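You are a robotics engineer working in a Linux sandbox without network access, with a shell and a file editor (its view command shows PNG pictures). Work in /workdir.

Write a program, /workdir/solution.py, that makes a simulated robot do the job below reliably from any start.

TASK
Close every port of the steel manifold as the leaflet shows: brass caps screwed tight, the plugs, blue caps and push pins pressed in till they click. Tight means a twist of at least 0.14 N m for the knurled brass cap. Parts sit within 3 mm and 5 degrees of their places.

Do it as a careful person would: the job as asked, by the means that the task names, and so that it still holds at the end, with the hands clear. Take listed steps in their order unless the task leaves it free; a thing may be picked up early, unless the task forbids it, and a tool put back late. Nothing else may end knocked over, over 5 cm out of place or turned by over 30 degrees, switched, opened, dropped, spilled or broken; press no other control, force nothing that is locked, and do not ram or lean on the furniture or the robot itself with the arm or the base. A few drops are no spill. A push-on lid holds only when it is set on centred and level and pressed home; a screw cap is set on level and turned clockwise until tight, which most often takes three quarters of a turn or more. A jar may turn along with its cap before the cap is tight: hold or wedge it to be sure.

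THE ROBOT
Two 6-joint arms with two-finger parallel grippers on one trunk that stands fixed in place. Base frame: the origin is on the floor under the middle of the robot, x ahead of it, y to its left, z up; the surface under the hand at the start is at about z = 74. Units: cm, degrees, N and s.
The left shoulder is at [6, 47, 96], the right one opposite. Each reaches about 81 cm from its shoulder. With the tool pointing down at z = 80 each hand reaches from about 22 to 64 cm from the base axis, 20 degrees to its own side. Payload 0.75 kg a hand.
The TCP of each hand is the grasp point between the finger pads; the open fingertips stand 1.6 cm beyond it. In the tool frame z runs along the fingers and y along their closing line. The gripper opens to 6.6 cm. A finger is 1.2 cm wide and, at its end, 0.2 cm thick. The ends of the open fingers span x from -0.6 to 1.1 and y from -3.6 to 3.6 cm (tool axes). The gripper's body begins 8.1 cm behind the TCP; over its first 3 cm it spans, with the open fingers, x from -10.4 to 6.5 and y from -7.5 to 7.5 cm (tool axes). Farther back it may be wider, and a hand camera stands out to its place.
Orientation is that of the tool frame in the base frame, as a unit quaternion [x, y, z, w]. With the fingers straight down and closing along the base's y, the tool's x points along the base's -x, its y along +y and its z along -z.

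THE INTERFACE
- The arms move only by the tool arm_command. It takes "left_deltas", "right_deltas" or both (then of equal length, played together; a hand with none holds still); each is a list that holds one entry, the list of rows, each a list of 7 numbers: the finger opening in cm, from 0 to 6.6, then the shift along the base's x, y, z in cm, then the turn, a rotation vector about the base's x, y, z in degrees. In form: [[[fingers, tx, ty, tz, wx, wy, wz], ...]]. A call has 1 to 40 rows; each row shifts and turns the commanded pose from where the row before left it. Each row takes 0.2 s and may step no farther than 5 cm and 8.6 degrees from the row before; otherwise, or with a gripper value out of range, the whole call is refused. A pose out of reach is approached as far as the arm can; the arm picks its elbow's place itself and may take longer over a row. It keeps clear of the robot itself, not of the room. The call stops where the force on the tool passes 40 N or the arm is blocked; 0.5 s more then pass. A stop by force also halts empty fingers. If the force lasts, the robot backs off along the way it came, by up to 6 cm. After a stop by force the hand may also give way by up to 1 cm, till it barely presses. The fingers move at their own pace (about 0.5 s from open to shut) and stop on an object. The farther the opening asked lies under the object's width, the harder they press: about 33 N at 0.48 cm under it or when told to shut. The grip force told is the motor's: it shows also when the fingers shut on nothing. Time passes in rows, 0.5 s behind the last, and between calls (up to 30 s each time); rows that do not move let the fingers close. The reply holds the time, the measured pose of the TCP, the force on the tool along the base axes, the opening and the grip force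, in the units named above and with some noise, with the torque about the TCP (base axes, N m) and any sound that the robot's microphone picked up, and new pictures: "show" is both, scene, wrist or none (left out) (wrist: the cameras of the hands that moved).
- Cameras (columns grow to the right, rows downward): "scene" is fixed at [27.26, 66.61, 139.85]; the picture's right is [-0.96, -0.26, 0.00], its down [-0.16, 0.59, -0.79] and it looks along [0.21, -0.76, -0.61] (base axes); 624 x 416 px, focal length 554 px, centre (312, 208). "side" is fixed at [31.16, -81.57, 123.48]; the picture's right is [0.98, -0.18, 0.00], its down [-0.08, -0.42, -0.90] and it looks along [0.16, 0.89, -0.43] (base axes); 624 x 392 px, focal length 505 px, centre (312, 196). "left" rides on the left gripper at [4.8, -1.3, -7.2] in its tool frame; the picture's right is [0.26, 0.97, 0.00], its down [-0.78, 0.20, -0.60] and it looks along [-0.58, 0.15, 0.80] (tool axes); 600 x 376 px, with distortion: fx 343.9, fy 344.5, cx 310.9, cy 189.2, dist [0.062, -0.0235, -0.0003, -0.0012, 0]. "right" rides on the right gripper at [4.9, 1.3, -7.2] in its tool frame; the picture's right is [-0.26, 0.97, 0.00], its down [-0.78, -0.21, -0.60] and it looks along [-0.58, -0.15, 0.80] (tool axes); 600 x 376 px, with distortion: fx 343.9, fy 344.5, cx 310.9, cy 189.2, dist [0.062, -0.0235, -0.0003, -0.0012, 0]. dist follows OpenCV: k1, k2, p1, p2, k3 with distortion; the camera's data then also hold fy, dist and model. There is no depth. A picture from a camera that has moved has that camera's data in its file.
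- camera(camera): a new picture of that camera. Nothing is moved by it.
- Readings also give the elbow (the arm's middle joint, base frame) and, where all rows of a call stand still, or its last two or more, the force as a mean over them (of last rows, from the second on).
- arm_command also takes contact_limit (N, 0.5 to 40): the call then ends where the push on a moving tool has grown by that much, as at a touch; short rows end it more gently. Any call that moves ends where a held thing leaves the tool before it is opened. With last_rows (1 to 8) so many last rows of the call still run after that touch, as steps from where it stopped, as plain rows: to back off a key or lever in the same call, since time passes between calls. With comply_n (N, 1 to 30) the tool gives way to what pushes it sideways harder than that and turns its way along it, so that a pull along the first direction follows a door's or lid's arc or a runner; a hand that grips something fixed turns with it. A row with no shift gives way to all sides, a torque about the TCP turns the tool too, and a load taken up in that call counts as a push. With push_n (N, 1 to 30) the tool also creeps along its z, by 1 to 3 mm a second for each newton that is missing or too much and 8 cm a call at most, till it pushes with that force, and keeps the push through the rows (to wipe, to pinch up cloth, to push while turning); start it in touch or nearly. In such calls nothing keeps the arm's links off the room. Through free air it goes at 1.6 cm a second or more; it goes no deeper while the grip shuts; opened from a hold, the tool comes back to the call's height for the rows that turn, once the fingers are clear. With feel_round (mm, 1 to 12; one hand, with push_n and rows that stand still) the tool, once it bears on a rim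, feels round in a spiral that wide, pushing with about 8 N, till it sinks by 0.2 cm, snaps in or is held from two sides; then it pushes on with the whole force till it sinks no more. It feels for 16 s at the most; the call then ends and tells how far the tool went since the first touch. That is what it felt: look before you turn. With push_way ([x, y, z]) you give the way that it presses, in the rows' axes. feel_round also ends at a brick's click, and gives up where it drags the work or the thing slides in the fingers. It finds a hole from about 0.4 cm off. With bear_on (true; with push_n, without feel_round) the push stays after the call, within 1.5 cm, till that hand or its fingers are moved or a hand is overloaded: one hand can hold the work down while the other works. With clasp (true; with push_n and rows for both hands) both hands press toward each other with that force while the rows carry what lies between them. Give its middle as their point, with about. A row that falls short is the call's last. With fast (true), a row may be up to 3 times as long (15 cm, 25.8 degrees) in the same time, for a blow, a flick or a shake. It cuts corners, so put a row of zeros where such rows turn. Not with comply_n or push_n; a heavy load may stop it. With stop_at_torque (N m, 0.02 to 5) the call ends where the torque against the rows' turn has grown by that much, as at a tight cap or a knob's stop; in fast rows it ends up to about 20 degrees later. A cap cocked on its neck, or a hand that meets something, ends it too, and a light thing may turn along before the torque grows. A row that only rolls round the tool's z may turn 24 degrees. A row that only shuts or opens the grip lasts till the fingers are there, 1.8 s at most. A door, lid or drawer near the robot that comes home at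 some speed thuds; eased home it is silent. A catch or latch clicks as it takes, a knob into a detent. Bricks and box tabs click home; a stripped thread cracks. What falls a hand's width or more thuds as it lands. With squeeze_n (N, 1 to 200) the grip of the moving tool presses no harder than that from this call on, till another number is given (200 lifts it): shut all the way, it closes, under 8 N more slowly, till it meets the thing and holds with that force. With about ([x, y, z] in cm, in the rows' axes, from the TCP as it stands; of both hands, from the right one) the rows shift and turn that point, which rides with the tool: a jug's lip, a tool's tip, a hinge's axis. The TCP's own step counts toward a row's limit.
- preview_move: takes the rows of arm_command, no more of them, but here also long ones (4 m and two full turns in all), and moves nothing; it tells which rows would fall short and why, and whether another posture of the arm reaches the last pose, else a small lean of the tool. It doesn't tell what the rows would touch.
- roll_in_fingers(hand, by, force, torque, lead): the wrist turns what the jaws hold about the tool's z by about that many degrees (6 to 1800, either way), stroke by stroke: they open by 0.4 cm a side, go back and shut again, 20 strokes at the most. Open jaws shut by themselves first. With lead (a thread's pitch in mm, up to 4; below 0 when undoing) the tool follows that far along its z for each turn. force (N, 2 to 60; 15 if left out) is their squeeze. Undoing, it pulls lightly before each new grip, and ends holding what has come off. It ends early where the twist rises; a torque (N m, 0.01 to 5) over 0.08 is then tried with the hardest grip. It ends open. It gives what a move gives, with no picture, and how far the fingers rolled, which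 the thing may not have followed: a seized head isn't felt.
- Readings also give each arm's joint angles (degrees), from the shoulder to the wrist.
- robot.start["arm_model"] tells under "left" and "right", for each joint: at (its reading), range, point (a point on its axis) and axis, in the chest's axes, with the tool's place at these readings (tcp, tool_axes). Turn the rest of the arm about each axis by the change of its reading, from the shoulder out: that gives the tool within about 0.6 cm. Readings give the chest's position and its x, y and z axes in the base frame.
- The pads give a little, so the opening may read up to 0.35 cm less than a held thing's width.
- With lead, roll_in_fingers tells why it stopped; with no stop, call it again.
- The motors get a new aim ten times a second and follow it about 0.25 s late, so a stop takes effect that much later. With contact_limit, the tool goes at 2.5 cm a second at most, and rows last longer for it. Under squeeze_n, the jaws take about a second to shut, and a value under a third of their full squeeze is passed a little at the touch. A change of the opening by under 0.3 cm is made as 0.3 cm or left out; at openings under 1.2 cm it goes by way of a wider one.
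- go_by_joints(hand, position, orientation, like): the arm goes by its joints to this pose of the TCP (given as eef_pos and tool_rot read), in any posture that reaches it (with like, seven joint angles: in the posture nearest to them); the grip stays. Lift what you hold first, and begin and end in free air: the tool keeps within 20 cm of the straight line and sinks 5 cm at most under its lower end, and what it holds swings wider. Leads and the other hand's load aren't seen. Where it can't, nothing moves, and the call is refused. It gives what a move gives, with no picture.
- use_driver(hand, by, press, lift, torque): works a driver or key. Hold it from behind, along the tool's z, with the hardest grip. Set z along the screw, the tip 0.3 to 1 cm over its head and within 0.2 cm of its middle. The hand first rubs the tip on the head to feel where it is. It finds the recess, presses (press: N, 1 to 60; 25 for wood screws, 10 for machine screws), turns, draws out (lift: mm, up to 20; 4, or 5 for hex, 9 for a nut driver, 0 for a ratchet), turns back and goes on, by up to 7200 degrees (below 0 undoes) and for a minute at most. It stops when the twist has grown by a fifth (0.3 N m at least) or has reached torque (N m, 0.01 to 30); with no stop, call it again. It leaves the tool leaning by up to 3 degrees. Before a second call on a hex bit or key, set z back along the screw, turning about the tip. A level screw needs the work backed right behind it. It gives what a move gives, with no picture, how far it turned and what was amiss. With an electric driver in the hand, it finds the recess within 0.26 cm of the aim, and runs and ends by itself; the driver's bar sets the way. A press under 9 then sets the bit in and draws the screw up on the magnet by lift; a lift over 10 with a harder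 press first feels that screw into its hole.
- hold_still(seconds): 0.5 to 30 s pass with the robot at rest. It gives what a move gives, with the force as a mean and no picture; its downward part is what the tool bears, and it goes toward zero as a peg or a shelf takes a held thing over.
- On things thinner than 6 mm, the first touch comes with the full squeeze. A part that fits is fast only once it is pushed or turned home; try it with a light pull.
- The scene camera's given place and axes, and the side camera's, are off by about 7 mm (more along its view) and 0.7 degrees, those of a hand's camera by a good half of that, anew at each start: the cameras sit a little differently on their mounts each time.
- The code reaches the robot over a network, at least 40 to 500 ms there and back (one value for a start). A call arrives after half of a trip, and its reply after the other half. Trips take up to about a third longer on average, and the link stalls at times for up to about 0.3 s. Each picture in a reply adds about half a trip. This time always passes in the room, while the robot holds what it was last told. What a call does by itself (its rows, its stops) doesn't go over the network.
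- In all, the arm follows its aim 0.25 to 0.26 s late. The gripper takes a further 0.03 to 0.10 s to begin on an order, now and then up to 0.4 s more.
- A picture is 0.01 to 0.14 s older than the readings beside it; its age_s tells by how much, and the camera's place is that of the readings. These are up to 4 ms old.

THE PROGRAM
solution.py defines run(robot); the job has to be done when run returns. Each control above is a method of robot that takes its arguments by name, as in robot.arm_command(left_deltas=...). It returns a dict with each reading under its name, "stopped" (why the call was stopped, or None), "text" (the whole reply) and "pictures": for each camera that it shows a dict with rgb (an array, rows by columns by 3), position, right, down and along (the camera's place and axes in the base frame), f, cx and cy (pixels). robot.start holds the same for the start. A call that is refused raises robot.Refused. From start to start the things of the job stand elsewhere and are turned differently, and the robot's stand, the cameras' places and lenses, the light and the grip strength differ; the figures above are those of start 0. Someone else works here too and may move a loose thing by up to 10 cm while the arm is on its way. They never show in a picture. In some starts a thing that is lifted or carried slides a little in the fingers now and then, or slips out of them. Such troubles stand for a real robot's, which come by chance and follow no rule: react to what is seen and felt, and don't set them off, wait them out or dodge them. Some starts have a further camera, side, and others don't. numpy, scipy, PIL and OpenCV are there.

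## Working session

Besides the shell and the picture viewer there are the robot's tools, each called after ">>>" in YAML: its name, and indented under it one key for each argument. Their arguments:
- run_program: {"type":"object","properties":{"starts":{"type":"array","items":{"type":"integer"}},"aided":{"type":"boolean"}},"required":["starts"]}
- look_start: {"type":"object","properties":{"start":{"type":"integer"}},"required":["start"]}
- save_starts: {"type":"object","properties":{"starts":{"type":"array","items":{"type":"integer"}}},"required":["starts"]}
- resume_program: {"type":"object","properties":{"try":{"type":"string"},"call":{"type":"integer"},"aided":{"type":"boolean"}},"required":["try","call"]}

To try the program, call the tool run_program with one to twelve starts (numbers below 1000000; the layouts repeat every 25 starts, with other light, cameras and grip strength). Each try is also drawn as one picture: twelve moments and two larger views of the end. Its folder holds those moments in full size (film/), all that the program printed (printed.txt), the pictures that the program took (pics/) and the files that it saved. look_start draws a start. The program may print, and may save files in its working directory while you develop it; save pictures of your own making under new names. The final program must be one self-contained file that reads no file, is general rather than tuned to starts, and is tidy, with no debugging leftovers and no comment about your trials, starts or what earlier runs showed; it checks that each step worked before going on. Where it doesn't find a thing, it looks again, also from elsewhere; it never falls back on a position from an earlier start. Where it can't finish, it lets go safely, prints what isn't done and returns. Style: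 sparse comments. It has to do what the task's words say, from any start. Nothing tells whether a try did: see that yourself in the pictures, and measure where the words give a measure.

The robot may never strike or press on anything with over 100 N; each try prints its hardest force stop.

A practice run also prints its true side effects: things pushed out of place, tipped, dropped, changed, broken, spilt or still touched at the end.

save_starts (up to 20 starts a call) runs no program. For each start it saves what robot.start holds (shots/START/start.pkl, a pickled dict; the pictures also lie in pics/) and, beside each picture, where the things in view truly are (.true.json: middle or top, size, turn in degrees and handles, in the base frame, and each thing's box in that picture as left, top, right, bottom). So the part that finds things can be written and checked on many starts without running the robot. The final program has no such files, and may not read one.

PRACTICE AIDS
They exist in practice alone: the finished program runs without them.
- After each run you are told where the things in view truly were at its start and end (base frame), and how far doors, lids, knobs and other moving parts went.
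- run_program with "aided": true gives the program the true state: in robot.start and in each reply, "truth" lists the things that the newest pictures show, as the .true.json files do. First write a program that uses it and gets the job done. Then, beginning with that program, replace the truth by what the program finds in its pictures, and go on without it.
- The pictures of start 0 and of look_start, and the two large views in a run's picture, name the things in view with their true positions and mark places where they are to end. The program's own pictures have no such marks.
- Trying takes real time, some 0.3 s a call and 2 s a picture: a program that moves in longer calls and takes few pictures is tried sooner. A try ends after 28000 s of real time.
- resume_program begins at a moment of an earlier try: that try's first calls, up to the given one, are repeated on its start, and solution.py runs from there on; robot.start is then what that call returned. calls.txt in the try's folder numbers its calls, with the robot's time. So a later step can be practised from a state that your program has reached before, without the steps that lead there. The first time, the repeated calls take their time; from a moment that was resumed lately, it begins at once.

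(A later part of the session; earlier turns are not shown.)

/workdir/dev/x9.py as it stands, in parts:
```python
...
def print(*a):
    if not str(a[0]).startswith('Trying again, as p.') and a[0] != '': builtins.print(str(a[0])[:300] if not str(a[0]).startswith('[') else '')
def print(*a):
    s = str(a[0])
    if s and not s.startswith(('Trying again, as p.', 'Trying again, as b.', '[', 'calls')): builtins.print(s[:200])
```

```bash
cd /workdir && ls runs/059_start1052/pics | grep png | wc -l; ls runs/059_start1052/pics | grep png | tr '\n' ' '; cat tmp/sh.py; cat tmp/peek.py
```

```text
195
000_left.png 000_right.png 000_scene.png 000_side.png 005_left.png 006_left.png 008_left.png 011_left.png 013_left.png 016_left.png 018_left.png 021_left.png 023_left.png 026_left.png 028_left.png 031_left.png 036_right.png 037_right.png 039_right.png 042_right.png 044_right.png 047_right.png 049_right.png 052_right.png 054_right.png 057_right.png 059_right.png 062_right.png 066_left.png 070_left.png 072_left.png 075_left.png 077_left.png 082_left.png 087_left.png 089_left.png 091_left.png 093_left.png 238_left.png 241_left.png 244_left.png 247_left.png 249_left.png 251_left.png 255_left.png 259_left.png 261_left.png 263_left.png 273_left.png 276_right.png 280_right.png 282_right.png 284_right.png 286_right.png 290_right.png 294_right.png 296_right.png 298_right.png 301_right.png 434_right.png 438_left.png 441_left.png 443_left.png 445_left.png 447_left.png 452_left.png 456_left.png 458_left.png 460_left.png 462_left.png 476_left.png 478_left.png 482_left.png 484_left.png 486_left.png 488_left.png 492_left.png 496_left.png 498_left.png 500_left.png 502_left.png 533_left.png 536_left.png 538_left.png 540_left.png 542_left.png 551_left.png 553_left.png 556_left.png 558_left.png 560_left.png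 562_left.png 566_left.png 570_left.png 572_left.png 574_left.png 576_left.png 594_left.png 598_right.png 601_right.png 603_right.png 605_right.png 607_right.png 612_right.png 617_right.png 619_right.png 621_right.png 630_right.png 633_left.png 636_left.png 638_left.png 640_left.png 642_left.png 647_left.png 651_left.png 653_left.png 655_left.png 657_left.png 672_left.png 676_right.png 679_right.png 681_right.png 683_right.png 685_right.png 690_right.png 694_right.png 696_right.png 698_right.png 700_right.png 713_right.png 716_right.png 719_right.png 721_right.png 723_right.png 725_right.png 730_right.png 735_right.png 737_right.png 739_right.png 747_right.png 750_left.png 753_left.png 755_left.png 757_left.png 759_left.png 763_left.png 767_left.png 769_left.png 771_left.png 774_left.png 789_left.png 793_right.png 796_right.png 798_right.png 800_right.png 802_right.png 806_right.png 810_right.png 812_right.png 814_right.png 816_right.png 832_right.png 835_right.png 838_right.png 840_right.png 842_right.png 844_right.png 848_right.png 853_right.png 855_right.png 857_right.png 859_right.png 876_right.png 879_right.png 883_right.png 885_right.png 887_right.png 889_right.png 893_right.png 897_right.png 899_right.png 901_right.png 903_right.png 919_right.png 922_right.png 926_right.png 928_right.png 930_right.png 932_right.png 936_right.png 941_right.png 943_right.png 945_right.png 947_right.png 964_right.png import sys,glob,cv2,numpy as np
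sys.path.insert(0,'/workdir/tmp')
from lg import sheet
d=sys.argv[1];cols=int(sys.argv[2]);sc=float(sys.argv[3]);ims=[]
fs=sorted(glob.glob(f'/workdir/runs/{d}/pics/*.png'))
for a in sys.argv[4:]:
    lo,hi=map(int,(a.split('-')*2)[:2])
    for f in fs:
        n=int(f.split('/')[-1].split('_')[0])
        if lo<=n<=hi:
            im=np.ascontiguousarray(cv2.imread(f)[::-1,::-1]);cv2.putText(im,f.split('/')[-1],(4,16),0,.55,(0,0,255),2);ims.append(im)
sheet(ims,cols,'/workdir/tmp/a.png',sc)
def run(robot):
    robot.arm_command(left_deltas=[[[6.6, 1.2, -2.0, 0, 0, 0, 0]] * 14], show="none")
    r = robot.camera(camera="left")
```

View /workdir/runs/059_start1052/film.png

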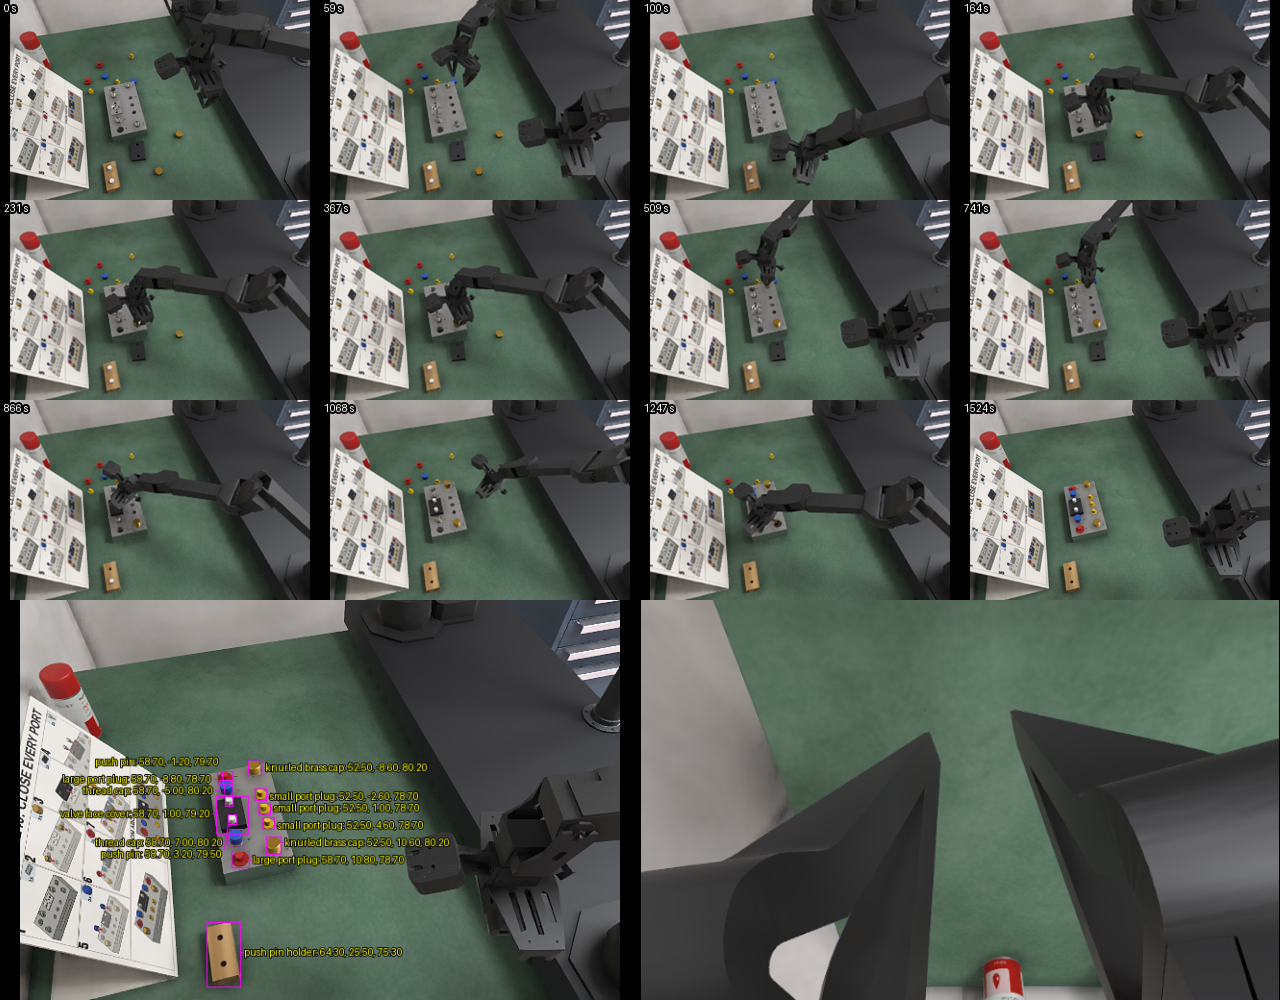

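```bash
cd /workdir && python3 tmp/sh.py 059_start1052 4 0.6 476-594 && sed -n 425,545p runs/059_start1052/calls.txt | tr '\n' ';'
```

```text
425 816.7 s arm_command;426 817.4 s arm_command;427 821.8 s arm_command;428 822.5 s arm_command;429 827.9 s arm_command;430 829.2 s arm_command;431 830.0 s arm_command;432 831.4 s arm_command;433 832.2 s arm_command;434 833.7 s arm_command;435 834.4 s arm_command;436 835.6 s arm_command;437 836.4 s arm_command;438 837.8 s arm_command;439 839.2 s arm_command;440 841.1 s arm_command;441 841.9 s arm_command;442 843.0 s arm_command;443 847.2 s arm_command;444 848.6 s arm_command;445 849.4 s arm_command;446 850.9 s arm_command;447 851.6 s arm_command;448 853.2 s arm_command;449 853.9 s arm_command;450 855.2 s arm_command;451 855.9 s arm_command;452 857.2 s arm_command;453 858.3 s arm_command;454 859.5 s arm_command;455 860.7 s arm_command;456 861.8 s arm_command;457 863.2 s arm_command;458 864.5 s arm_command;459 865.9 s arm_command;460 867.4 s arm_command;461 868.7 s arm_command;462 870.1 s arm_command;463 871.5 s arm_command;464 872.8 s arm_command;465 874.2 s arm_command;466 875.5 s arm_command;467 877.1 s arm_command;468 878.3 s arm_command;469 880.5 s arm_command;470 881.6 s arm_command;471 882.6 s arm_command;472 883.8 s arm_command;473 886.0 s arm_command;474 887.1 s arm_command;475 888.3 s arm_command;476 889.4 s arm_command;477 890.9 s arm_command;478 892.2 s arm_command;479 894.0 s arm_command;480 896.0 s arm_command;481 896.8 s arm_command;482 900.0 s arm_command;483 901.3 s arm_command;484 902.1 s arm_command;485 903.5 s arm_command;486 904.3 s arm_command;487 905.7 s arm_command;488 906.5 s arm_command;489 907.7 s arm_command;490 908.5 s arm_command;491 909.7 s arm_command;492 911.1 s arm_command;493 912.4 s arm_command;494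 913.8 s arm_command;495 914.9 s arm_command;496 916.9 s arm_command;497 919.1 s arm_command;498 919.9 s arm_command;499 923.5 s arm_command;500 924.3 s arm_command;501 929.2 s arm_command;502 930.6 s arm_command;503 931.3 s arm_command;504 932.8 s arm_command;505 933.5 s arm_command;506 935.0 s arm_command;507 935.7 s arm_command;508 936.9 s arm_command;509 937.7 s arm_command;510 939.1 s arm_command;511 940.4 s arm_command;512 942.4 s arm_command;513 943.2 s arm_command;514 944.2 s arm_command;515 947.2 s arm_command;516 948.6 s arm_command;517 949.3 s arm_command;518 950.8 s arm_command;519 951.5 s arm_command;520 952.8 s arm_command;521 953.5 s arm_command;522 954.8 s arm_command;523 955.5 s arm_command;524 956.8 s arm_command;525 958.0 s arm_command;526 959.1 s arm_command;527 960.3 s arm_command;528 961.4 s arm_command;529 962.6 s arm_command;530 963.8 s arm_command;531 965.1 s arm_command;532 966.5 s arm_command;533 967.9 s arm_command;534 969.0 s arm_command;535 970.2 s arm_command;536 971.3 s arm_command;537 972.5 s arm_command;538 973.9 s arm_command;539 975.6 s arm_command;540 976.4 s arm_command;541 989.5 s arm_command;542 993.9 s arm_command;543 997.3 s arm_command;544 998.1 s arm_command;545 1001.6 s arm_command;
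```

View /workdir/tmp/a.png

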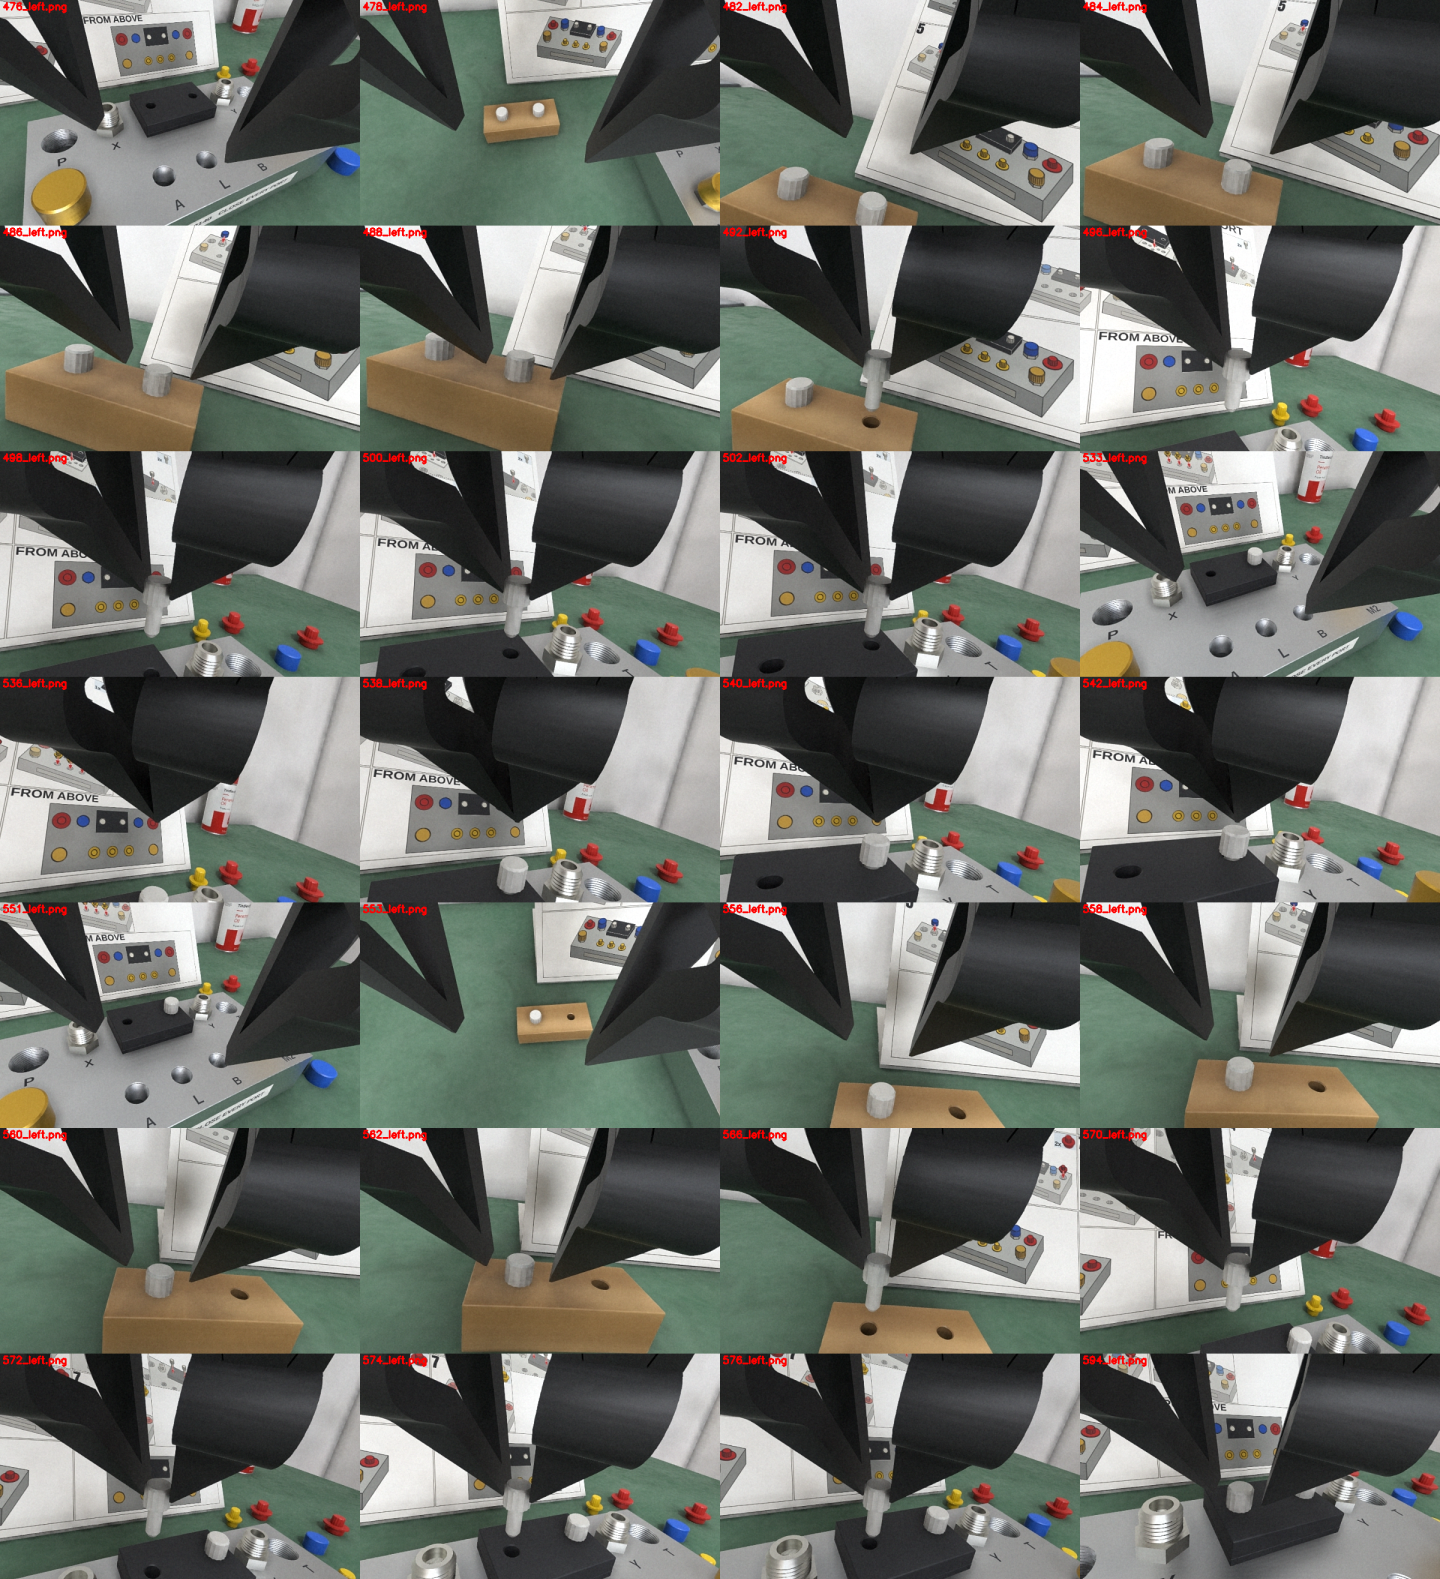

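```bash
cd /workdir && grep -n "^def \|^class \|    def " solution.py
```

```text
21:class Trouble(Exception):
27:def vec(*values):
31:def norm(v):
35:def unit(v):
39:def wrap(angle, period=360.0):
43:def turn(v):
47:def turn_of(R):
51:def rx(a):
55:def ry(a):
59:def rz(a):
63:def heading(v):
67:def lean(way, tilt, roll=0.0):
72:def slope(f, x, step=1e-3):
77:def segment(a, b, count, ends=(0.0, 1.0)):
83:def circle(centre, radius, count):
89:def edge_set(pieces):
95:def corners(xs, ys, zs):
99:def lathe(*rings):
111:def manifold_edges():
114:    def outline(points, sign):
118:    def level(x, depth, length, z):
135:class Kind:
143:    def __init__(self, name, bodies, tint, width, low, waist, rests):
152:def cap(radius, height, bevel):
156:def plug(base, flange, knob):
171:class Part:
174:    def __init__(self, kind, t, R=np.eye(3)):
178:    def middle(self):
182:    def tilt(self):
185:    def bodies(self):
188:    def within(self, t, R):
191:    def carried(self, t, R):
195:def resting(kind, spot, R):
200:class Port:
203:    def __init__(self, name, kind, x, y, seat, depth):
226:def finger_edges(width):
229:        def at(x, out, z):
237:def finger_hulls(width):
240:        def block(xs, outs, z):
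249:def gripper_points(hand, width):
251:    def block(xs, ys, z):
254:    def solid(front, back, spacing):
261:    def box(xs, ys, zs, spacing):
275:def camera_mount(hand):
283:class Chain:
289:    def __init__(self, model, chest):
295:    def frames(self, q):
305:    def pose(self, q):
308:    def levers(self, q):
313:    def wrist_distance(self, p, R):
316:    def joints(self, p, R):
330:    def way_to(self, p):
336:def sample(image, uv):
343:class View:
346:    def __init__(self, picture):
358:    def pixels(self, c):
368:    def local(self, points):
371:    def project(self, points):
374:    def on_level(self, uv, z):
380:    def shows(self, uv, border=3):
383:    def screen(self, hulls, grow=2):
391:    def behind(self, bodies):
397:    def sees(self, points, margin=0.07):
407:    def silhouette(self, hulls, grow=0):
417:def normals(view, points, tangents):
423:def find_edges(view, image, points, tangents, sign, reach, least):
442:class Fit:
451:    def __init__(self, view, image, outline, place, covariance, reaches, start=None, least=5.0):
462:            def misses(y):
480:def outline_of(view, bodies, t, R, spacing=3.0):
501:def fit_part(view, part, shift, twist, reaches, axes=np.eye(3)):
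507:    def moved(x):
511:    def place(x):
522:def fit_cover(view, cover):
527:def greenness(rgb):
531:def steel_map(view):
543:def search_manifold(views, centre, span, yaws, scales=(1.0,), cell=0.25):
569:class Calibration:
577:    def __init__(self):
583:    def manifold(self, x=None):
587:    def joint_offsets(self, arm):
590:    def tool(self, arm, q, x=None):
599:    def seen_from(self, arm, x):
605:    def forget(self, hand, distance):
613:    def observe(self, arm, view, reaches, guesses=(None,), least_share=0.5):
617:        def place(z):
620:        def expected(x):
640:class Arm:
646:    def __init__(self, robot, hand, calibration):
657:    def read(self, reply):
671:    def sag(self, q):
674:    def pose(self):
677:    def joints_for(self, p, R, rounds=4):
685:    def send(self, aims, still=1, **options):
707:    def follow(self, poses, load=None, still=1, **options):
727:    def path(self, goals, step=3.0):
736:    def move(self, *goals, step=3.0, **options):
740:    def above(self, p, R, height, slant=1.0):
745:    def sink(self, p, R, heights, slant=1.0):
749:    def ease(self, rise):
755:    def twist(self, angle):
760:    def grip(self, opening, **options):
764:    def shut(self):
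768:    def holds(self):
771:    def look(self):
780:    def locate(self, view):
784:    def find_mount(self):
798:        def place(x):
814:def colour_masks(view):
821:    def near(middle, span):
833:def middle_of(mask):
838:def match(view, blob, kind, R, table):
857:def pins_in(holder):
861:def detect(view, table):
893:def patches(view, kind, top, ground):
914:def crossing(looks):
921:def right_way_round(view, part):
941:def pose_of(kind, looks, floors):
945:    def turned(way, tilt, spin):
948:    def matches(way, tilt, spin, floor=None):
953:    def score(pose):
982:class Obstacles:
985:    def __init__(self, table, bodies):
996:    def gaps(self, points):
1005:    def room(self, points, p, R):
1013:class Grasp(Part):
1016:    def __init__(self, kind, tilt, roll=0.0, back=0.0):
1027:class Clasp(Part):
1030:    def __init__(self, kind, R, back=0.0):
1040:class Poke(Part):
1043:    def __init__(self, kind, tilt):
1050:def grasps(kind, *rolls):
1055:def pinched(held, pivot):
1062:def tool_for(held, t, R):
1068:def strain(arm, p, R):
1085:def best_stance(arm, held, part, obstacles, opening, swing=0.0, least_room=0.12):
1109:def stance_cost(*arguments):
1113:def cheapest(options):
1118:def sights(arm, point, obstacles, best_tilt=-10, best_offset=0, distance=25.0):
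1135:class Bench:
1138:    def __init__(self, calibration, arms):
1143:    def table(self):
1146:    def seat(self, port):
1149:    def slab(self, shrink=0.0):
1154:    def fittings(self, but=None):
1161:    def others(self, but=None):
1165:    def with_load(self, part):
1170:    def lacks(self, kind):
1175:    def holder(self):
1178:    def forget(self, part):
1182:    def over_manifold(self, point, margin=1.0):
1186:    def floor_at(self, point):
1189:    def floors(self, point):
1195:    def obstacles(self, part=None, port=None):
1198:    def clear_view(self, view, part):
1203:    def fallen(self, part):
1207:    def note(self, view):
1214:        def sound(part):
1234:    def strays(self, view, kind):
1262:    def same(a, b):
1266:    def in_bounds(self, t):
1270:    def ways_in(self, port, gone):
1277:    def ways_up(self, part):
1298:    def spots(self, kind, part):
1306:    def rest_for(self, arm):
1319:    def plans(self, port):
1341:    def relays(self, part, endings):
1358:    def turnings(self, part):
1366:        def onward(there):
1404:class Job:
1405:    def __init__(self, robot):
1414:    def travel(self, arm, p, R):
1421:    def park(self, arm):
1426:    def fly(self, arm, p, R):
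1446:    def find_manifold(self):
1457:    def calibrate(self, arm, shift):
1479:    def look_from(self, arm, pose):
1484:    def survey(self, arm, shift=(0, 0, 0)):
1489:    def look_at(self, arms, point, *wishes):
1498:    def inspect(self, arm, part):
1510:    def examine(self, arms, kind, point):
1524:    def search(self, kind, point=None, shift=(0, 0, 0)):
1528:        def by_reach(place):
1531:        def views():
1552:    def watch(self, arm, port=None):
1568:    def feel(arm):
1575:    def stance(arm, held, part, obstacles, opening, swing=0.0):
1581:    def pick(self, arm, grasp, part, insist):
1611:    def descend(self, arm, place, R, heights, port=None):
1619:    def let_go(arm):
1628:    def set_down(self, arm, there):
1646:    def gap(self, arm, port):
1650:    def lower(self, arm, port, R, offset):
1658:    def press(self, arm, p, R, forces):
1668:    def stuck(self, arm, port):
1675:    def enter(self, arm, port, R):
1692:    def screw(self, arm, port, R):
1697:        def pose(angle, lift=0.0):
1728:    def seated(self, arm, port):
1742:    def front_views(self, arm, port):
1753:    def lies_flat(self, arm):
1761:    def rise_in(self, arm, port):
1771:    def fit_into(self, arm, port):
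1793:    def drive_home(self, arm, port, rise):
1801:        def aim():
1822:    def finish(self, arm, port):
1837:    def recover(self, arm, part, port=None):
1858:    def look_again(self, kind, shift):
1869:    def persist(self, kind, planner, last_step, port=None):
1902:    def close(self, port):
1905:    def put_back(self):
1911:        def planner():
1917:    def work(self):
1924:    def release(self, arm):
1940:    def leftovers(self):
1947:def run(robot):
```

```bash
cd /workdir && sed -n 1640,1956p solution.py
```

```text
        arm.move(tool_for(arm.held, spot - 0.1 * UP, R), still=2)
        self.let_go(arm)
        if isinstance(arm.grasp, Clasp) or there.tilt > 5:
            bench.lost.add(kind)
        self.search(kind, there.middle)

    def gap(self, arm, port):
        """How far the held part is from its seat."""
        return arm.held.carried(*arm.pose()).t - self.bench.seat(port).t

    def lower(self, arm, port, R, offset):
        """Lowers the held part toward its seat, till it meets resistance."""
        seat, bottom = self.bench.seat(port).t + offset, 0.5 * (port.kind is BRASS)
        for level in np.linspace(port.depth, bottom, int((port.depth - bottom) / 0.36) + 2)[1:]:
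            arm.move(tool_for(arm.held, seat + level * UP, R), still=2)
            if self.gap(arm, port)[2] > level + 0.3:
                break

    def press(self, arm, p, R, forces):
        """Presses down ever harder with the tool over p, till there is a click."""
        for force in forces:
            if "snap" not in arm.sounds:
                arm.follow([(vec(*p[:2], arm.pose()[0][2] - 0.05), R)], load=-force * UP, still=3)
                if arm.held:
                    self.feel(arm)
                if arm.stopped:
                    break

    def stuck(self, arm, port):
        """Raises the held part gently, unless it has clicked; tells whether it stays in its port."""
        if "snap" not in arm.sounds:
            arm.ease(2.5)
        gap = self.gap(arm, port)
        return gap[2] < 1.2 and norm(gap[:2]) < 1.0

    def enter(self, arm, port, R):
        """Feels for the port round the aim, till the part has sunk onto or into it."""
        bench, kind = self.bench, port.kind
        outward = rz(arm.chain.way_to(bench.seat(port).t))
        self.travel(arm, *arm.above(*tool_for(arm.held, bench.seat(port).t + port.depth * UP, R), 4.4))
        for k, (ahead, aside) in enumerate(SEARCH):
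            offset = outward @ vec(ahead, aside, 0)
            self.descend(arm, lambda: bench.seat(port).t + offset + port.depth * UP, R,
                         (1.1, 0.4) if k else (3.2, 2, 1, 0.4), port)
            self.lower(arm, port, R, offset)
            self.press(arm, *tool_for(arm.held, bench.seat(port).t + offset, R),
                       (2, 5, 8) if kind in (RED, YELLOW) else (2, 5))
            if "snap" in arm.sounds or self.gap(arm, port)[2] < max(port.depth - 0.38, 0.22):
                return
            arm.ease(1.8)
        raise Trouble(f"the {kind.name} does not find its port")

    def screw(self, arm, port, R):
        """Turns the cap home in strokes that swing the leaning tool round its axis; tells whether it took."""
        seat, grasp, swing, twists, frictions = self.bench.seat(port).t, arm.held, port.swing, [], []
        height, tightness = float(np.clip(self.gap(arm, port)[2] - 0.1, 0.4, 0.7)), 0.0

        def pose(angle, lift=0.0):
            return tool_for(grasp, seat + max(height + lift, 0) * UP, rz(angle) @ R)

        for stroke in range(STROKES):
            if stroke:
                arm.held = None
                arm.grip(BRASS.width + 1.2)
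                if stroke > 6:
                    frictions.append(arm.twist(3))
                arm.move(*[pose(swing * share, lift) for share, lift in BACKSTROKE])
                arm.sink(*pose(swing), (0.4, 0))
                arm.shut()
                if abs(arm.width - BRASS.width) > 0.4:
                    raise Trouble("the brass cap has come off")
            arm.follow([pose(swing - angle, -PITCH * angle / 360) for angle in np.arange(5, 2 * swing + 1, 5)],
                       still=2, stop_at_torque=0.35)
            gap = grasp.carried(*arm.pose()).t - seat
            if not stroke and (gap[2] > port.depth - 0.35 or norm(gap[:2]) > 0.45):
                return False
            twists.append(0.35 if arm.stopped else arm.twist(8))
            height = max(height - PITCH * swing / 180, 0)
            if stroke == STROKES - 1 or (stroke >= 13 and np.median(twists[-4:]) > np.median(twists[:8]) + 0.07):
                tightness = max(tightness, np.median(twists[-4:]) - np.median(frictions))
            if tightness >= AMPLY_TIGHT:
                break
        if tightness >= TIGHT:
            print(f"The brass cap on {port.name} holds against {tightness:.2f} N m.")
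        else:
            self.bench.doubts.append(f"the brass cap on {port.name} was not felt to be tight")
        return True

    def seated(self, arm, port):
        """Looks whether the part that was let go sits in its place."""
        bench, seat = self.bench, self.bench.seat(port)
        for _ in range(2):
            view = arm.look().behind(bench.slab() + bench.fittings(port))
            seen, fit = fit_part(view, seat, (0.06, 0.06, 0.35), (1, 1, 1), (12, 6, 3, 2))
            if fit.share > 0.5 and norm(seen.t - seat.t) < 0.25:
                return True
            p, R = arm.pose()
            arm.opening = 6.6
            arm.move((p + 2 * UP, R), step=1.0)
            self.calibration.observe(arm, arm.look().behind(bench.fittings() + seat.bodies()), (6, 4, 3, 2))
        return False

    def front_views(self, arm, port):
        """Yields views of a port from the front, each with the seat as the manifold's edges place it."""
        bench = self.bench
        for offset in (0, 30):
            seat = bench.seat(port)
            view = self.look_at([arm], seat.middle, 0, offset, 20)
            if view:
                self.calibration.observe(arm, view.behind(bench.fittings() + seat.bodies()), (6, 4, 3, 2))
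                arm.locate(view)
                yield view.behind(bench.fittings(port)), bench.seat(port)

    def lies_flat(self, arm):
        """Looks whether the cover lies squarely on the valve face."""
        for view, seat in self.front_views(arm, VALVE_FACE):
            seen, fit = fit_cover(view, seat)
            if fit.share > 0.7 and norm(seen.t - seat.t) < 0.28 and seen.tilt < 2.2:
                return True
        return False

    def rise_in(self, arm, port):
        """Looks how far a part that stands in a port is above its seat; None if there is no such part."""
        for view, seat in self.front_views(arm, port):
            seen, fit = fit_part(view.behind(self.bench.slab()), Part(port.kind, seat.t + 0.4 * UP, seat.R),
                                 (0.1, 0.1, 0.5), (4, 4, 1), (12, 6, 3, 2))
            off = seen.t - seat.t
            if fit.share > 0.6 and fit.hits > 12 and norm(off[:2]) < 0.4 and -0.3 < off[2] < port.depth - 0.3:
                return off[2]
        return None

    def fit_into(self, arm, port):
        bench, kind, arm.sounds = self.bench, port.kind, ""
        for attempt in range(3):
            R = self.stance(arm, arm.held, bench.seat(port), bench.obstacles(None, port), kind.width + 1, port.swing)
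            self.enter(arm, port, rz(port.swing) @ R)
            if kind not in (BRASS, COVER):
                self.press(arm, *tool_for(arm.held, bench.seat(port).t, R), range(8, 28 + 3 * attempt, 3))
            if kind is COVER or (self.screw(arm, port, R) if kind is BRASS else "snap" in arm.sounds):
                break
            if self.stuck(arm, port):
                raise Trouble(f"the {kind.name} sticks short of home")
            self.watch(arm)
        else:
            raise Trouble(f"the {kind.name} does not go home")
        arm.ease(0.05)
        self.let_go(arm)
        if kind is COVER and not self.lies_flat(arm):
            raise Trouble("the cover does not lie flat")
        if kind is not COVER and not self.seated(arm, port):
            bench.doubts.append(f"the {kind.name} at {port.name} was not seen to sit in its place")
        bench.closed.append(port)

    def drive_home(self, arm, port, rise):
        """Finishes a part that stands in its port: a brass cap is gripped anew, any other is pushed on its top."""
        bench, kind, obstacles = self.bench, port.kind, self.bench.obstacles(None, port)
        seat, opening = bench.seat(port), (kind.width + 1.2) * (kind is BRASS)
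        hold = min(grasps(kind, 0) if kind is BRASS else [Poke(kind, tilt) for tilt in range(8, 53, 4)],
                   key=lambda hold: hold.cost + stance_cost(arm, hold, seat, obstacles, opening, port.swing, 0.02))
        R = self.stance(arm, hold, seat, obstacles, opening, port.swing)

        def aim():
            return tool_for(hold, bench.seat(port).t + rise * UP, rz(port.swing) @ R)

        arm.opening = opening
        self.travel(arm, *arm.above(*aim(), 4.4))
        for height in (3.2, 2, 1, 0.4):
            arm.sink(*aim(), [height])
            self.calibration.observe(arm, arm.look().behind(bench.fittings() + seat.bodies()), (6, 4, 3, 2))
        arm.sink(*aim(), [0])
        if kind is BRASS:
            arm.held = arm.grasp = hold
            arm.shut()
            self.feel(arm)
            if not self.screw(arm, port, R):
                raise Trouble("the brass cap does not take")
            arm.ease(0.05)
            self.let_go(arm)
        else:
            self.press(arm, *aim(), range(2, 33, 3))
            arm.ease(2.5)

    def finish(self, arm, port):
        """Closes a port in which a part has stayed after a mishap; tells whether there is one."""
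        rise = self.rise_in(arm, port)
        for _ in range(1 if port.kind is BRASS else 3):
            if rise is not None and "snap" not in arm.sounds:
                self.drive_home(arm, port, rise)
                rise = self.rise_in(arm, port)
        clicked = "snap" in arm.sounds
        if rise is None and not clicked:
            return False
        if rise is None or rise > 0.25 or not (clicked or port.kind is BRASS):
            self.bench.doubts.append(f"the {port.kind.name} at {port.name} may not be home")
        self.bench.closed.append(port)
        return True

    def recover(self, arm, part, port=None):
        """Frees the fingers after a mishap and looks where the part has got to, first in the port that it was for."""
        bench, p = self.bench, arm.pose()[0]
        bench.forget(part)
        if arm.held and arm.width > 0.4:
            if not port:
                arm.ease(2.5)
            if not port or not self.stuck(arm, port):
                return self.set_down(arm, bench.rest_for(arm))
            arm.ease(0.05)
            self.let_go(arm)
        else:
            arm.held = None
            arm.grip(min(arm.width + 1.1, 6.6) if arm.opening == 0 else arm.opening)
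            arm.ease(3)
        if not port or not self.finish(arm, port):
            bench.lost.add(part.kind)
            self.search(part.kind, vec(*p[:2], bench.floor_at(p) + 1))

    # ------------------------------------------------------------ the steps

    def look_again(self, kind, shift):
        """Looks afresh for the parts of a kind, when no move will do."""
        bench = self.bench
        fallen = [part for part in bench.loose if part.kind is kind and bench.fallen(part)]
        for part in fallen:
            bench.forget(part)
            bench.lost.add(kind)
            self.search(kind, part.middle, shift)
        if not fallen:
            self.search(HOLDER if kind is PIN and not bench.holder() else kind, None, shift)

    def persist(self, kind, planner, last_step, port=None):
        """Carries out the planner's moves, mending what goes wrong, till the last step is done."""
        bench, shifts, mishap, misses = self.bench, list(SURVEY_SHIFTS), None, 0
        for _ in range(ATTEMPTS):
            try:
                if mishap:
                    self.recover(*mishap)
                if port in bench.closed:
                    return
                plans, mishap = planner(), None
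                if not plans:
                    if not shifts:
                        break
                    self.look_again(kind, shifts.pop(0))
                    continue
                _, arm, grasp, part, there = plans[min(misses ** 2 // 2, len(plans) - 1)]
                part = part if bench.fallen(part) else self.inspect(arm, part)
                if part is None:
                    continue
                if part.kind is HOLDER and not self.borrowed:
                    self.borrowed = arm, grasp, part
                mishap, misses = (arm, part), misses + 1
                self.pick(arm, grasp, part, misses > 2)
                misses = 0
                if there is None:
                    mishap = arm, part, None if kind is COVER else port
                    return last_step(arm)
                self.set_down(arm, there)
                mishap = None
            except Trouble as trouble:
                print(f"Trying again, as {trouble}.")
        raise Trouble(f"no {kind.name} could be brought to its place")

    def close(self, port):
        self.persist(port.kind, lambda: self.bench.plans(port), lambda arm: self.fit_into(arm, port), port)

    def put_back(self):
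        """Returns the pins' holder to where it stood, if it was moved."""
        if not self.borrowed:
            return
        arm, grasp, home = self.borrowed

        def planner():
            return [(0, arm, grasp, part, None) for part in self.bench.loose if part.kind is HOLDER]

        self.persist(HOLDER, planner, lambda arm: self.set_down(arm, home))
        self.borrowed = None

    def work(self):
        self.find_manifold()
        for step in STEPS:
            for port in step:
                self.close(port)
            self.put_back()

    def release(self, arm):
        """Leaves whatever is in the fingers on a free spot of the mat, by feel if not by sight."""
        if arm.held and arm.width > 0.4:
            with suppress(Trouble):
                arm.ease(2.5)
                self.set_down(arm, self.bench.rest_for(arm))
        if arm.held and arm.width > 0.4:
            part = arm.held.carried(*arm.pose())
            there = resting(part.kind, self.bench.spots(part.kind, None)[0], part.R)
            p, R = tool_for(arm.held, there.t, there.R)
            with suppress(Trouble):
                self.travel(arm, p + 4 * UP, R)
            arm.follow(arm.path([(p, R)], 0.5), contact_limit=20)
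        if arm.opening == 0:
            self.let_go(arm)

    def leftovers(self):
        """What is not done."""
        bench = self.bench
        return [f"the {port.kind.name} at {port.name} is not in place" for port in PORTS if port not in bench.closed] \
            + ["the pin holder is not back in its place"] * bool(self.borrowed) + bench.doubts


def run(robot):
    job = Job(robot)
    releases, parkings = ([partial(action, arm) for arm in job.arms] for action in (job.release, job.park))
    for stage in (job.work, *releases, job.put_back, *releases, *parkings):
        try:
            stage()
        except Exception as trouble:
            print(f"Stopped: {trouble}")
    leftovers = job.leftovers()
    print("Not done: " + "; ".join(leftovers) if leftovers else "Every port is closed.")
```

```bash
cd /workdir && sed -n 640,812p solution.py; sed -n 195,225p solution.py; sed -n 1013,1066p solution.py
```

```text
class Arm:
    """One arm, moved by its true pose, with its joints' friction allowed for."""

    SLACK = vec(0.25, 0.9, 0.42, 0.05, 0.05, 0.2)
    STIFFNESS = vec(1.8, 4.0, 3.55, 0.6, 1.4, 0.35)

    def __init__(self, robot, hand, calibration):
        self.robot, self.hand, self.calibration = robot, hand, calibration
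        self.chain = Chain(robot.start["arm_model"][hand], robot.start["chest position"])
        self.mount = camera_mount(hand)
        self.mirror = vec(1, 1 if hand == "left" else -1, 1)
        self.opening = 6.6
        self.sounds = ""
        self.held = self.grasp = self.q = None
        self.read(robot.start)
        self.aim = self.q - self.sag(self.q)

    def read(self, reply):
        name = self.hand + "_"
        R = Rotation.from_quat(reply[name + "tool_rot"]).as_matrix()
        p = np.array(reply[name + "eef_pos"], float)
        if self.q is not None:
            before = self.chain.pose(self.q)
            self.calibration.forget(self.hand, norm(p - before[0]) + 0.2 * norm(turn_of(R @ before[1].T)) + 0.1)
        self.q = self.chain.joints(p, R)
        self.width = reply[name + "grip_width"]
        self.torque = np.array(reply[name + "torque"], float)
        self.stopped = reply.get("stopped")
        self.sounds += "".join(line for line in reply["text"].splitlines() if line.startswith("heard"))
        self.reply = reply

    def sag(self, q):
        return -vec(0, 1.85, 1.9, 0, 1.3, 0) * self.chain.levers(q)[:, 2]

    def pose(self):
        return self.calibration.tool(self, self.q)

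    def joints_for(self, p, R, rounds=4):
        read_p, read_R = np.array(p, float), R
        for _ in range(rounds):
            q = self.chain.joints(read_p, read_R)
            (own_p, own_R), (true_p, true_R) = self.chain.pose(q), self.calibration.tool(self, q)
            read_p, read_R = own_p + p - true_p, R @ true_R.T @ own_R
        return self.chain.joints(read_p, read_R)

    def send(self, aims, still=1, **options):
        """Runs the joint aims as rows."""
        rows, (p, R) = [], self.chain.pose(self.aim)
        for aim in aims:
            next_p, next_R = self.chain.pose(aim)
            shift, twist = next_p - p, turn_of(next_R @ R.T)
            count = int(max(norm(shift) / 4.8, norm(twist) / 8.3)) + 1
            rows += [[self.opening, *(shift / count), *(twist / count)]] * count
            p, R, self.aim = next_p, next_R, np.array(aim)
        rows += [[self.opening] + [0.0] * 6] * still
        rows = [[float(value) for value in row] for row in rows]
        while rows:
            now, rows = rows[:40], rows[40:]
            try:
                self.read(self.robot.arm_command(**{self.hand + "_deltas": [now]}, **options))
            except self.robot.Refused as refusal:
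                self.stopped = str(refusal)
            if self.stopped:
                self.aim = self.q - self.sag(self.q)
                return False
        return True

    def follow(self, poses, load=None, still=1, **options):
        """Goes through true poses; load is the force that the tool is to put on what it touches."""
        start = q = self.q
        play = np.clip(self.aim + self.sag(q) - q, -self.SLACK, self.SLACK)
        aims, run = [], np.zeros(6)
        for p, R in poses:
            next_q = self.joints_for(p, R)
            step, q = next_q - q, next_q
            play = np.clip(play + 6 * step, -self.SLACK, self.SLACK)
            run = np.where(run * step > 0, run + step, step)
            push = 0 if load is None else self.chain.levers(q) @ load / self.STIFFNESS
            aims.append(q - self.sag(q) + play + push)
        done = self.send(aims, still, **options)
        if done and load is None:
            rest = self.q - self.sag(self.q)
            dragged = (np.abs(run) > 0.3) & (np.abs(self.q - start) > 0.3)
            self.aim = np.where(dragged, rest + self.SLACK * np.sign(run),
                                np.clip(self.aim, rest - self.SLACK, rest + self.SLACK))
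        return done

    def path(self, goals, step=3.0):
        poses, (p, R) = [], self.pose()
        for next_p, next_R in goals:
            twist = turn_of(next_R @ R.T)
            count = int(max(norm(next_p - p) / step, norm(twist) / (2.3 * step))) + 1
            poses += [(p + (next_p - p) * k / count, turn(twist * k / count) @ R) for k in range(1, count + 1)]
            p, R = next_p, next_R
        return poses

    def move(self, *goals, step=3.0, **options):
        if not self.follow(self.path(goals, step), **options):
            raise Trouble(f"the {self.hand} arm was stopped: {self.stopped}")

    def above(self, p, R, height, slant=1.0):
        """A pose on a slanted way down to (p, R), along which no joint turns round."""
        side = slant * rz(self.chain.way_to(p))[:, 1]
        return p + height * (UP + 0.2 * side), turn(-1.5 * height * side) @ R

    def sink(self, p, R, heights, slant=1.0):
        for height in heights:
            self.move(self.above(p, R, height, slant), step=1.0, still=2)

    def ease(self, rise):
        """Takes the load off the tool and raises it."""
        p, R = self.pose()
        self.move((p, R), still=2)
        self.move((p + rise * UP, R), step=0.5, still=2)

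    def twist(self, angle):
        """Rolls the wrist clockwise and gives the torque that this meets."""
        self.send([self.aim + vec(0, 0, 0, 0, 0, angle * k / 3) for k in (1, 2, 3)], still=2)
        return float(-self.torque @ self.pose()[1][:, 2])

    def grip(self, opening, **options):
        self.opening = opening
        self.send([], still=3, **options)

    def shut(self):
        self.grip(0.0)
        self.send([], still=4)

    def holds(self):
        return self.held is not None and self.grasp.least - 0.45 < self.width < self.grasp.width + 0.3

    def look(self):
        """A fresh picture of the hand camera, with the fingers masked."""
        self.send([], still=1, show="wrist")
        view = View(self.reply["pictures"][self.hand])
        t, R = self.mount
        view.screen([(hull - t) @ R for hull in finger_hulls(self.width)], 4)
        self.locate(view)
        return view

    def locate(self, view):
        p, R = self.pose()
        view.t, view.R = p + R @ self.mount[0], R @ self.mount[1]

    def find_mount(self):
        """Finds the camera's true place on the gripper from the open fingers' outline."""
        view = self.look()
        view.screens = []
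        t0, R0 = camera_mount(self.hand)
        edges = points, tangents, sign = finger_edges(self.width)
        across = normals(view, (points - t0) @ R0, tangents @ R0)[2] * sign[:, None]
        axis = np.arange(-1.0, 1.01, 0.09)
        shifts = np.stack(np.meshgrid(axis, axis, 1.4 * axis), -1).reshape(-1, 3)
        uv = view.pixels((points[None] - t0 - shifts[:, None]) @ R0)
        image = cv2.GaussianBlur(np.log(view.rgb[..., 1] + 20), (0, 0), 1.5)
        contrast = sample(image, uv + 3 * across) - sample(image, uv - 3 * across)
        start = np.r_[shifts[np.argmax(np.clip(contrast, -0.5, 0.5).sum(1))], 0, 0, 0]

        def place(x):
            R = R0 @ turn(x[3:])
            return -R.T @ (t0 + x[:3]), R.T

        fit = Fit(view, np.ascontiguousarray(view.rgb[..., 1]), lambda x: edges, place,
                  np.diag(vec(0.3, 0.3, 0.45, 0.3, 0.3, 0.3) ** 2), (8, 5, 3, 2, 2), start)
        if fit.share > 0.7:
            self.mount = t0 + fit.x[:3], R0 @ turn(fit.x[3:])
        return fit.share > 0.7


# ---------------------------------------------------------------- finding the parts

MAT_COLOUR = vec(0.385, 0.495, 0.40)

def resting(kind, spot, R):
    """A part with the turn R that touches the level of a spot from above."""
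    return Part(kind, spot - np.r_[kind.waist * R[:2, 2], (kind.points @ R[2]).min()], R)


class Port:
    """A place on the manifold: the part as it sits there, and how far it sinks from its first touch."""

    def __init__(self, name, kind, x, y, seat, depth):
        self.name, self.kind, self.depth = name, kind, depth
        self.swing = 45.0 * (kind is BRASS)
        self.seat = Part(kind, (x, y, seat), rz(90))
        self.stud = []
        if kind in (BRASS, BLUE):
            self.stud = [vec(x, y, 0) + body for body in (lathe((0, 1.25), (0.7, 1.25)),
                                                          lathe((0.7, 0.9), (seat + depth, 0.9)))]


VALVE_FACE = Port("valve face", COVER, 3.0, 0.0, 0.0, 0.39)
STEPS = ([Port("M1", BRASS, -3.2, 9.6, 0.8, 1.2), Port("M2", BRASS, -3.2, -9.6, 0.8, 1.2)],
         [VALVE_FACE],
         [Port("right pin hole", PIN, 3.0, -2.2, 1.4, 1.9), Port("left pin hole", PIN, 3.0, 2.2, 1.4, 1.9)],
         [Port("X", BLUE, 3.0, 6.0, 0.8, 1.4), Port("Y", BLUE, 3.0, -6.0, 0.8, 1.4)],
         [Port("P", RED, 3.0, 9.8, -1.1, 1.1), Port("T", RED, 3.0, -9.8, -1.1, 1.1)],
         [Port("A", YELLOW, -3.2, 3.6, -1.1, 1.1), Port("L", YELLOW, -3.2, 0.0, -1.1, 1.1),
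          Port("B", YELLOW, -3.2, -3.6, -1.1, 1.1)])
PORTS = [port for step in STEPS for port in step]


# ---------------------------------------------------------------- the gripper

class Grasp(Part):
    """An upright part in the tool's frame; a strong roll, for nooks, goes with narrower margins."""

    def __init__(self, kind, tilt, roll=0.0, back=0.0):
        nook = abs(roll) > 9
        self.width = self.least = kind.width
        self.opening = min(kind.width + (1.2 if nook else 1.9), 6.6)
        x, R = 0.27 + 0.4 * min(tilt / 45, 1), lean(0, tilt, roll)
        height = kind.low - 0.2 * nook + (0.75 - x) * np.sin(np.radians(tilt)) + self.opening / 2 * abs(R[2, 1])
        super().__init__(kind, vec(x, 0, 1.74) - R.T @ vec(-back, 0, height), R.T)
        self.pivot = kind.height - 0.4
        self.cost = ((tilt - 10) / 9 if kind is BRASS else tilt / 45) ** 2 + 0.1 * back ** 2 + abs(roll) / 3


class Clasp(Part):
    """A fallen part in the tool's frame, with its waist between the fingertips; R is the tool's turn in its frame."""

    def __init__(self, kind, R, back=0.0):
        depth = 1.55 if kind in (COVER, PIN) else 1.38
        super().__init__(kind, vec(0.25, 0, depth) - R.T @ vec(back, 0, kind.waist), R.T)
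        self.square = abs(R[1, 1]) > 0.999
        self.width = kind.girth if self.square else np.ptp(kind.points @ R[:, 1])
        self.least = self.width if self.square else 0.8
        self.opening, self.pivot = min(self.width + (1.6 if self.square else 1.1), 6.6), kind.waist
        self.cost = 0.1 * abs(back) + 5 * abs(R[2, 1]) * (abs(R[1, 1]) + kind.oblong * abs(R[0, 1]))


class Poke(Part):
    """An upright part in the tool's frame, with the corner of the shut fingertips on the middle of its top."""

    def __init__(self, kind, tilt):
        R = lean(0, tilt)
        super().__init__(kind, vec(0.7, 0, 1.75) - R.T @ (kind.height * UP), R.T)
        self.cost = (tilt / 45) ** 2


@lru_cache(maxsize=None)
def grasps(kind, *rolls):
    backs = (-0.5, 1.2, kind.points[:, 0].max() - 0.95) if kind.oblong else (0.0,)
    return [Grasp(kind, tilt, roll, back) for roll in rolls for back in backs for tilt in range(8, 53, 4)]


def pinched(held, pivot):
    """A part in the tool's frame as the closing pads centre it and square it up."""
    axis = held.R[:, 2]
    R = held.R if held.kind.oblong else turn(np.degrees(np.cross(axis, unit(axis * (1, 0, 1))))) @ held.R
    return Part(held.kind, (held.t + pivot * axis) * (1, 0, 1) - pivot * R[:, 2], R)


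def tool_for(held, t, R):
    """The tool's pose that gives the held part the pose (t, R)."""
    tool = R @ held.R.T
    return t - tool @ held.t, tool
```

```bash
cd /workdir && cat > solution.py <<'E'
def run(robot):
    print(robot.start["text"][:1500])
E
```

```text
(no output)
```

>>> resume_program:
  try: "059_start1052"
  call: 495

```text
start 1052: the program ran to its end; ended at 915 s after 0 calls; force stops 2, the hardest at 40 N; side effects: mf pin1 is still touched; picture: runs/060_start1052/film.png
truly, at the start (base frame, cm): valve face cover middle [54.1, 18.6, 74.7], turned -97.0 degrees; large port plug middle [68.3, -19.3, 75.3], turned -78.0 degrees; large port plug middle [62.4, -28.3, 75.3], turned -110.0 degrees; small port plug middle [56.0, -15.3, 75.3], turned -120.0 degrees; small port plug middle [67.6, -13.0, 75.3], turned -90.0 degrees; small port plug middle [46.9, -30.1, 75.3], turned -109.0 degrees; thread cap middle [49.0, -14.4, 74.8], turned -109.0 degrees; thread cap middle [61.0, -20.4, 74.8], turned -78.0 degrees; knurled brass cap middle [38.3, 16.2, 74.9], turned -83.0 degrees; knurled brass cap middle [49.0, 27.7, 74.9], turned -121.0 degrees; push pin middle [64.2, 27.7, 76.2], turned -89.0 degrees; push pin middle [64.3, 23.3, 76.2], turned -89.0 degrees; steel manifold middle [55.7, 1.0, 77.3], turned -90.0 degrees; push pin holder middle [64.2, 25.5, 75.3], turned -89.0 degrees
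truly, at the end (base frame, cm): valve face cover middle [58.7, 1.0, 79.2], turned -90.0 degrees; large port plug middle [68.3, -19.3, 75.3], turned -78.0 degrees; large port plug middle [62.4, -28.3, 75.3], turned -110.0 degrees; small port plug middle [56.0, -15.3, 75.3], turned -120.0 degrees; small port plug middle [67.6, -13.0, 75.3], turned -90.0 degrees; small port plug middle [46.9, -30.1, 75.3], turned -109.0 degrees; thread cap middle [49.0, -14.4, 74.8], turned -109.0 degrees; thread cap middle [61.0, -20.4, 74.8], turned -78.0 degrees; knurled brass cap middle [52.5, -8.6, 80.2], turned -70.0 degrees; knurled brass cap middle [52.5, 10.6, 80.2], turned -91.0 degrees; push pin middle [64.2, 27.8, 76.2], turned -89.0 degrees; push pin middle [58.7, -1.2, 79.7], turned -142.0 degrees; steel manifold middle [55.7, 1.0, 77.3], turned -90.0 degrees; leaflet middle [81.1, 6.0, 87.3], turned -91.0 degrees; push pin holder middle [64.2, 25.6, 75.3], turned -89.0 degrees
t: 914.9
left_eef_pos: [58.45, -0.48, 83.19]
left_tool_rot: [0.307, 0.872, -0.156, 0.347]
left_wrist_force: [0.0, 0.8, 2.9]
left_mean force: [1.87, -0.45, 3.88]
left_torque: [-0.14, -0.12, 0.06]
left_grip_width: 0.0
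left_gripper_force: 23.8
left_joint angles: [41.8, 57.0, 0.0, 52.3, 2.9, 26.1, 0.9]
left_elbow: [27.2, 28.1, 107.29]
right_eef_pos: [32.05, -40.68, 100.61]
right_tool_rot: [-0.124, 0.992, -0.013, 0.005]
right_wrist_force: [1.2, -1.2, -0.3]
right_mean force: [0.24, -0.03, 0.11]
right_torque: [-0.04, -0.01, 0.03]
right_grip_width: 3.57
right_gripper_force: 0.0
right_joint angles: [14.7, -16.4, 0.0, 117.7, -1.5, 78.3, 0.6]
right_elbow: [3.29, -47.71, 126.49]
left joints allow a turn about the tool's z of: [170.0, -170.0]
chest position: [-0.0, -0.01, 96.0]
chest axes: [[1.0, 0.0, 0.0], [0.0, 1.0, 0.0], [0.0, 0.0, 1.0]]
stops so far: 2, the hardest at 40 N
```

```bash
cd /workdir && cp tmp/final4.py solution.py && cmp solution.py tmp/final4.py && echo restored
```

```text
restored
```

```bash
cd /workdir && cat > solution.py <<'E'
def run(robot):
    print(robot.start["text"][:1500])
E
```

```text
(no output)
```

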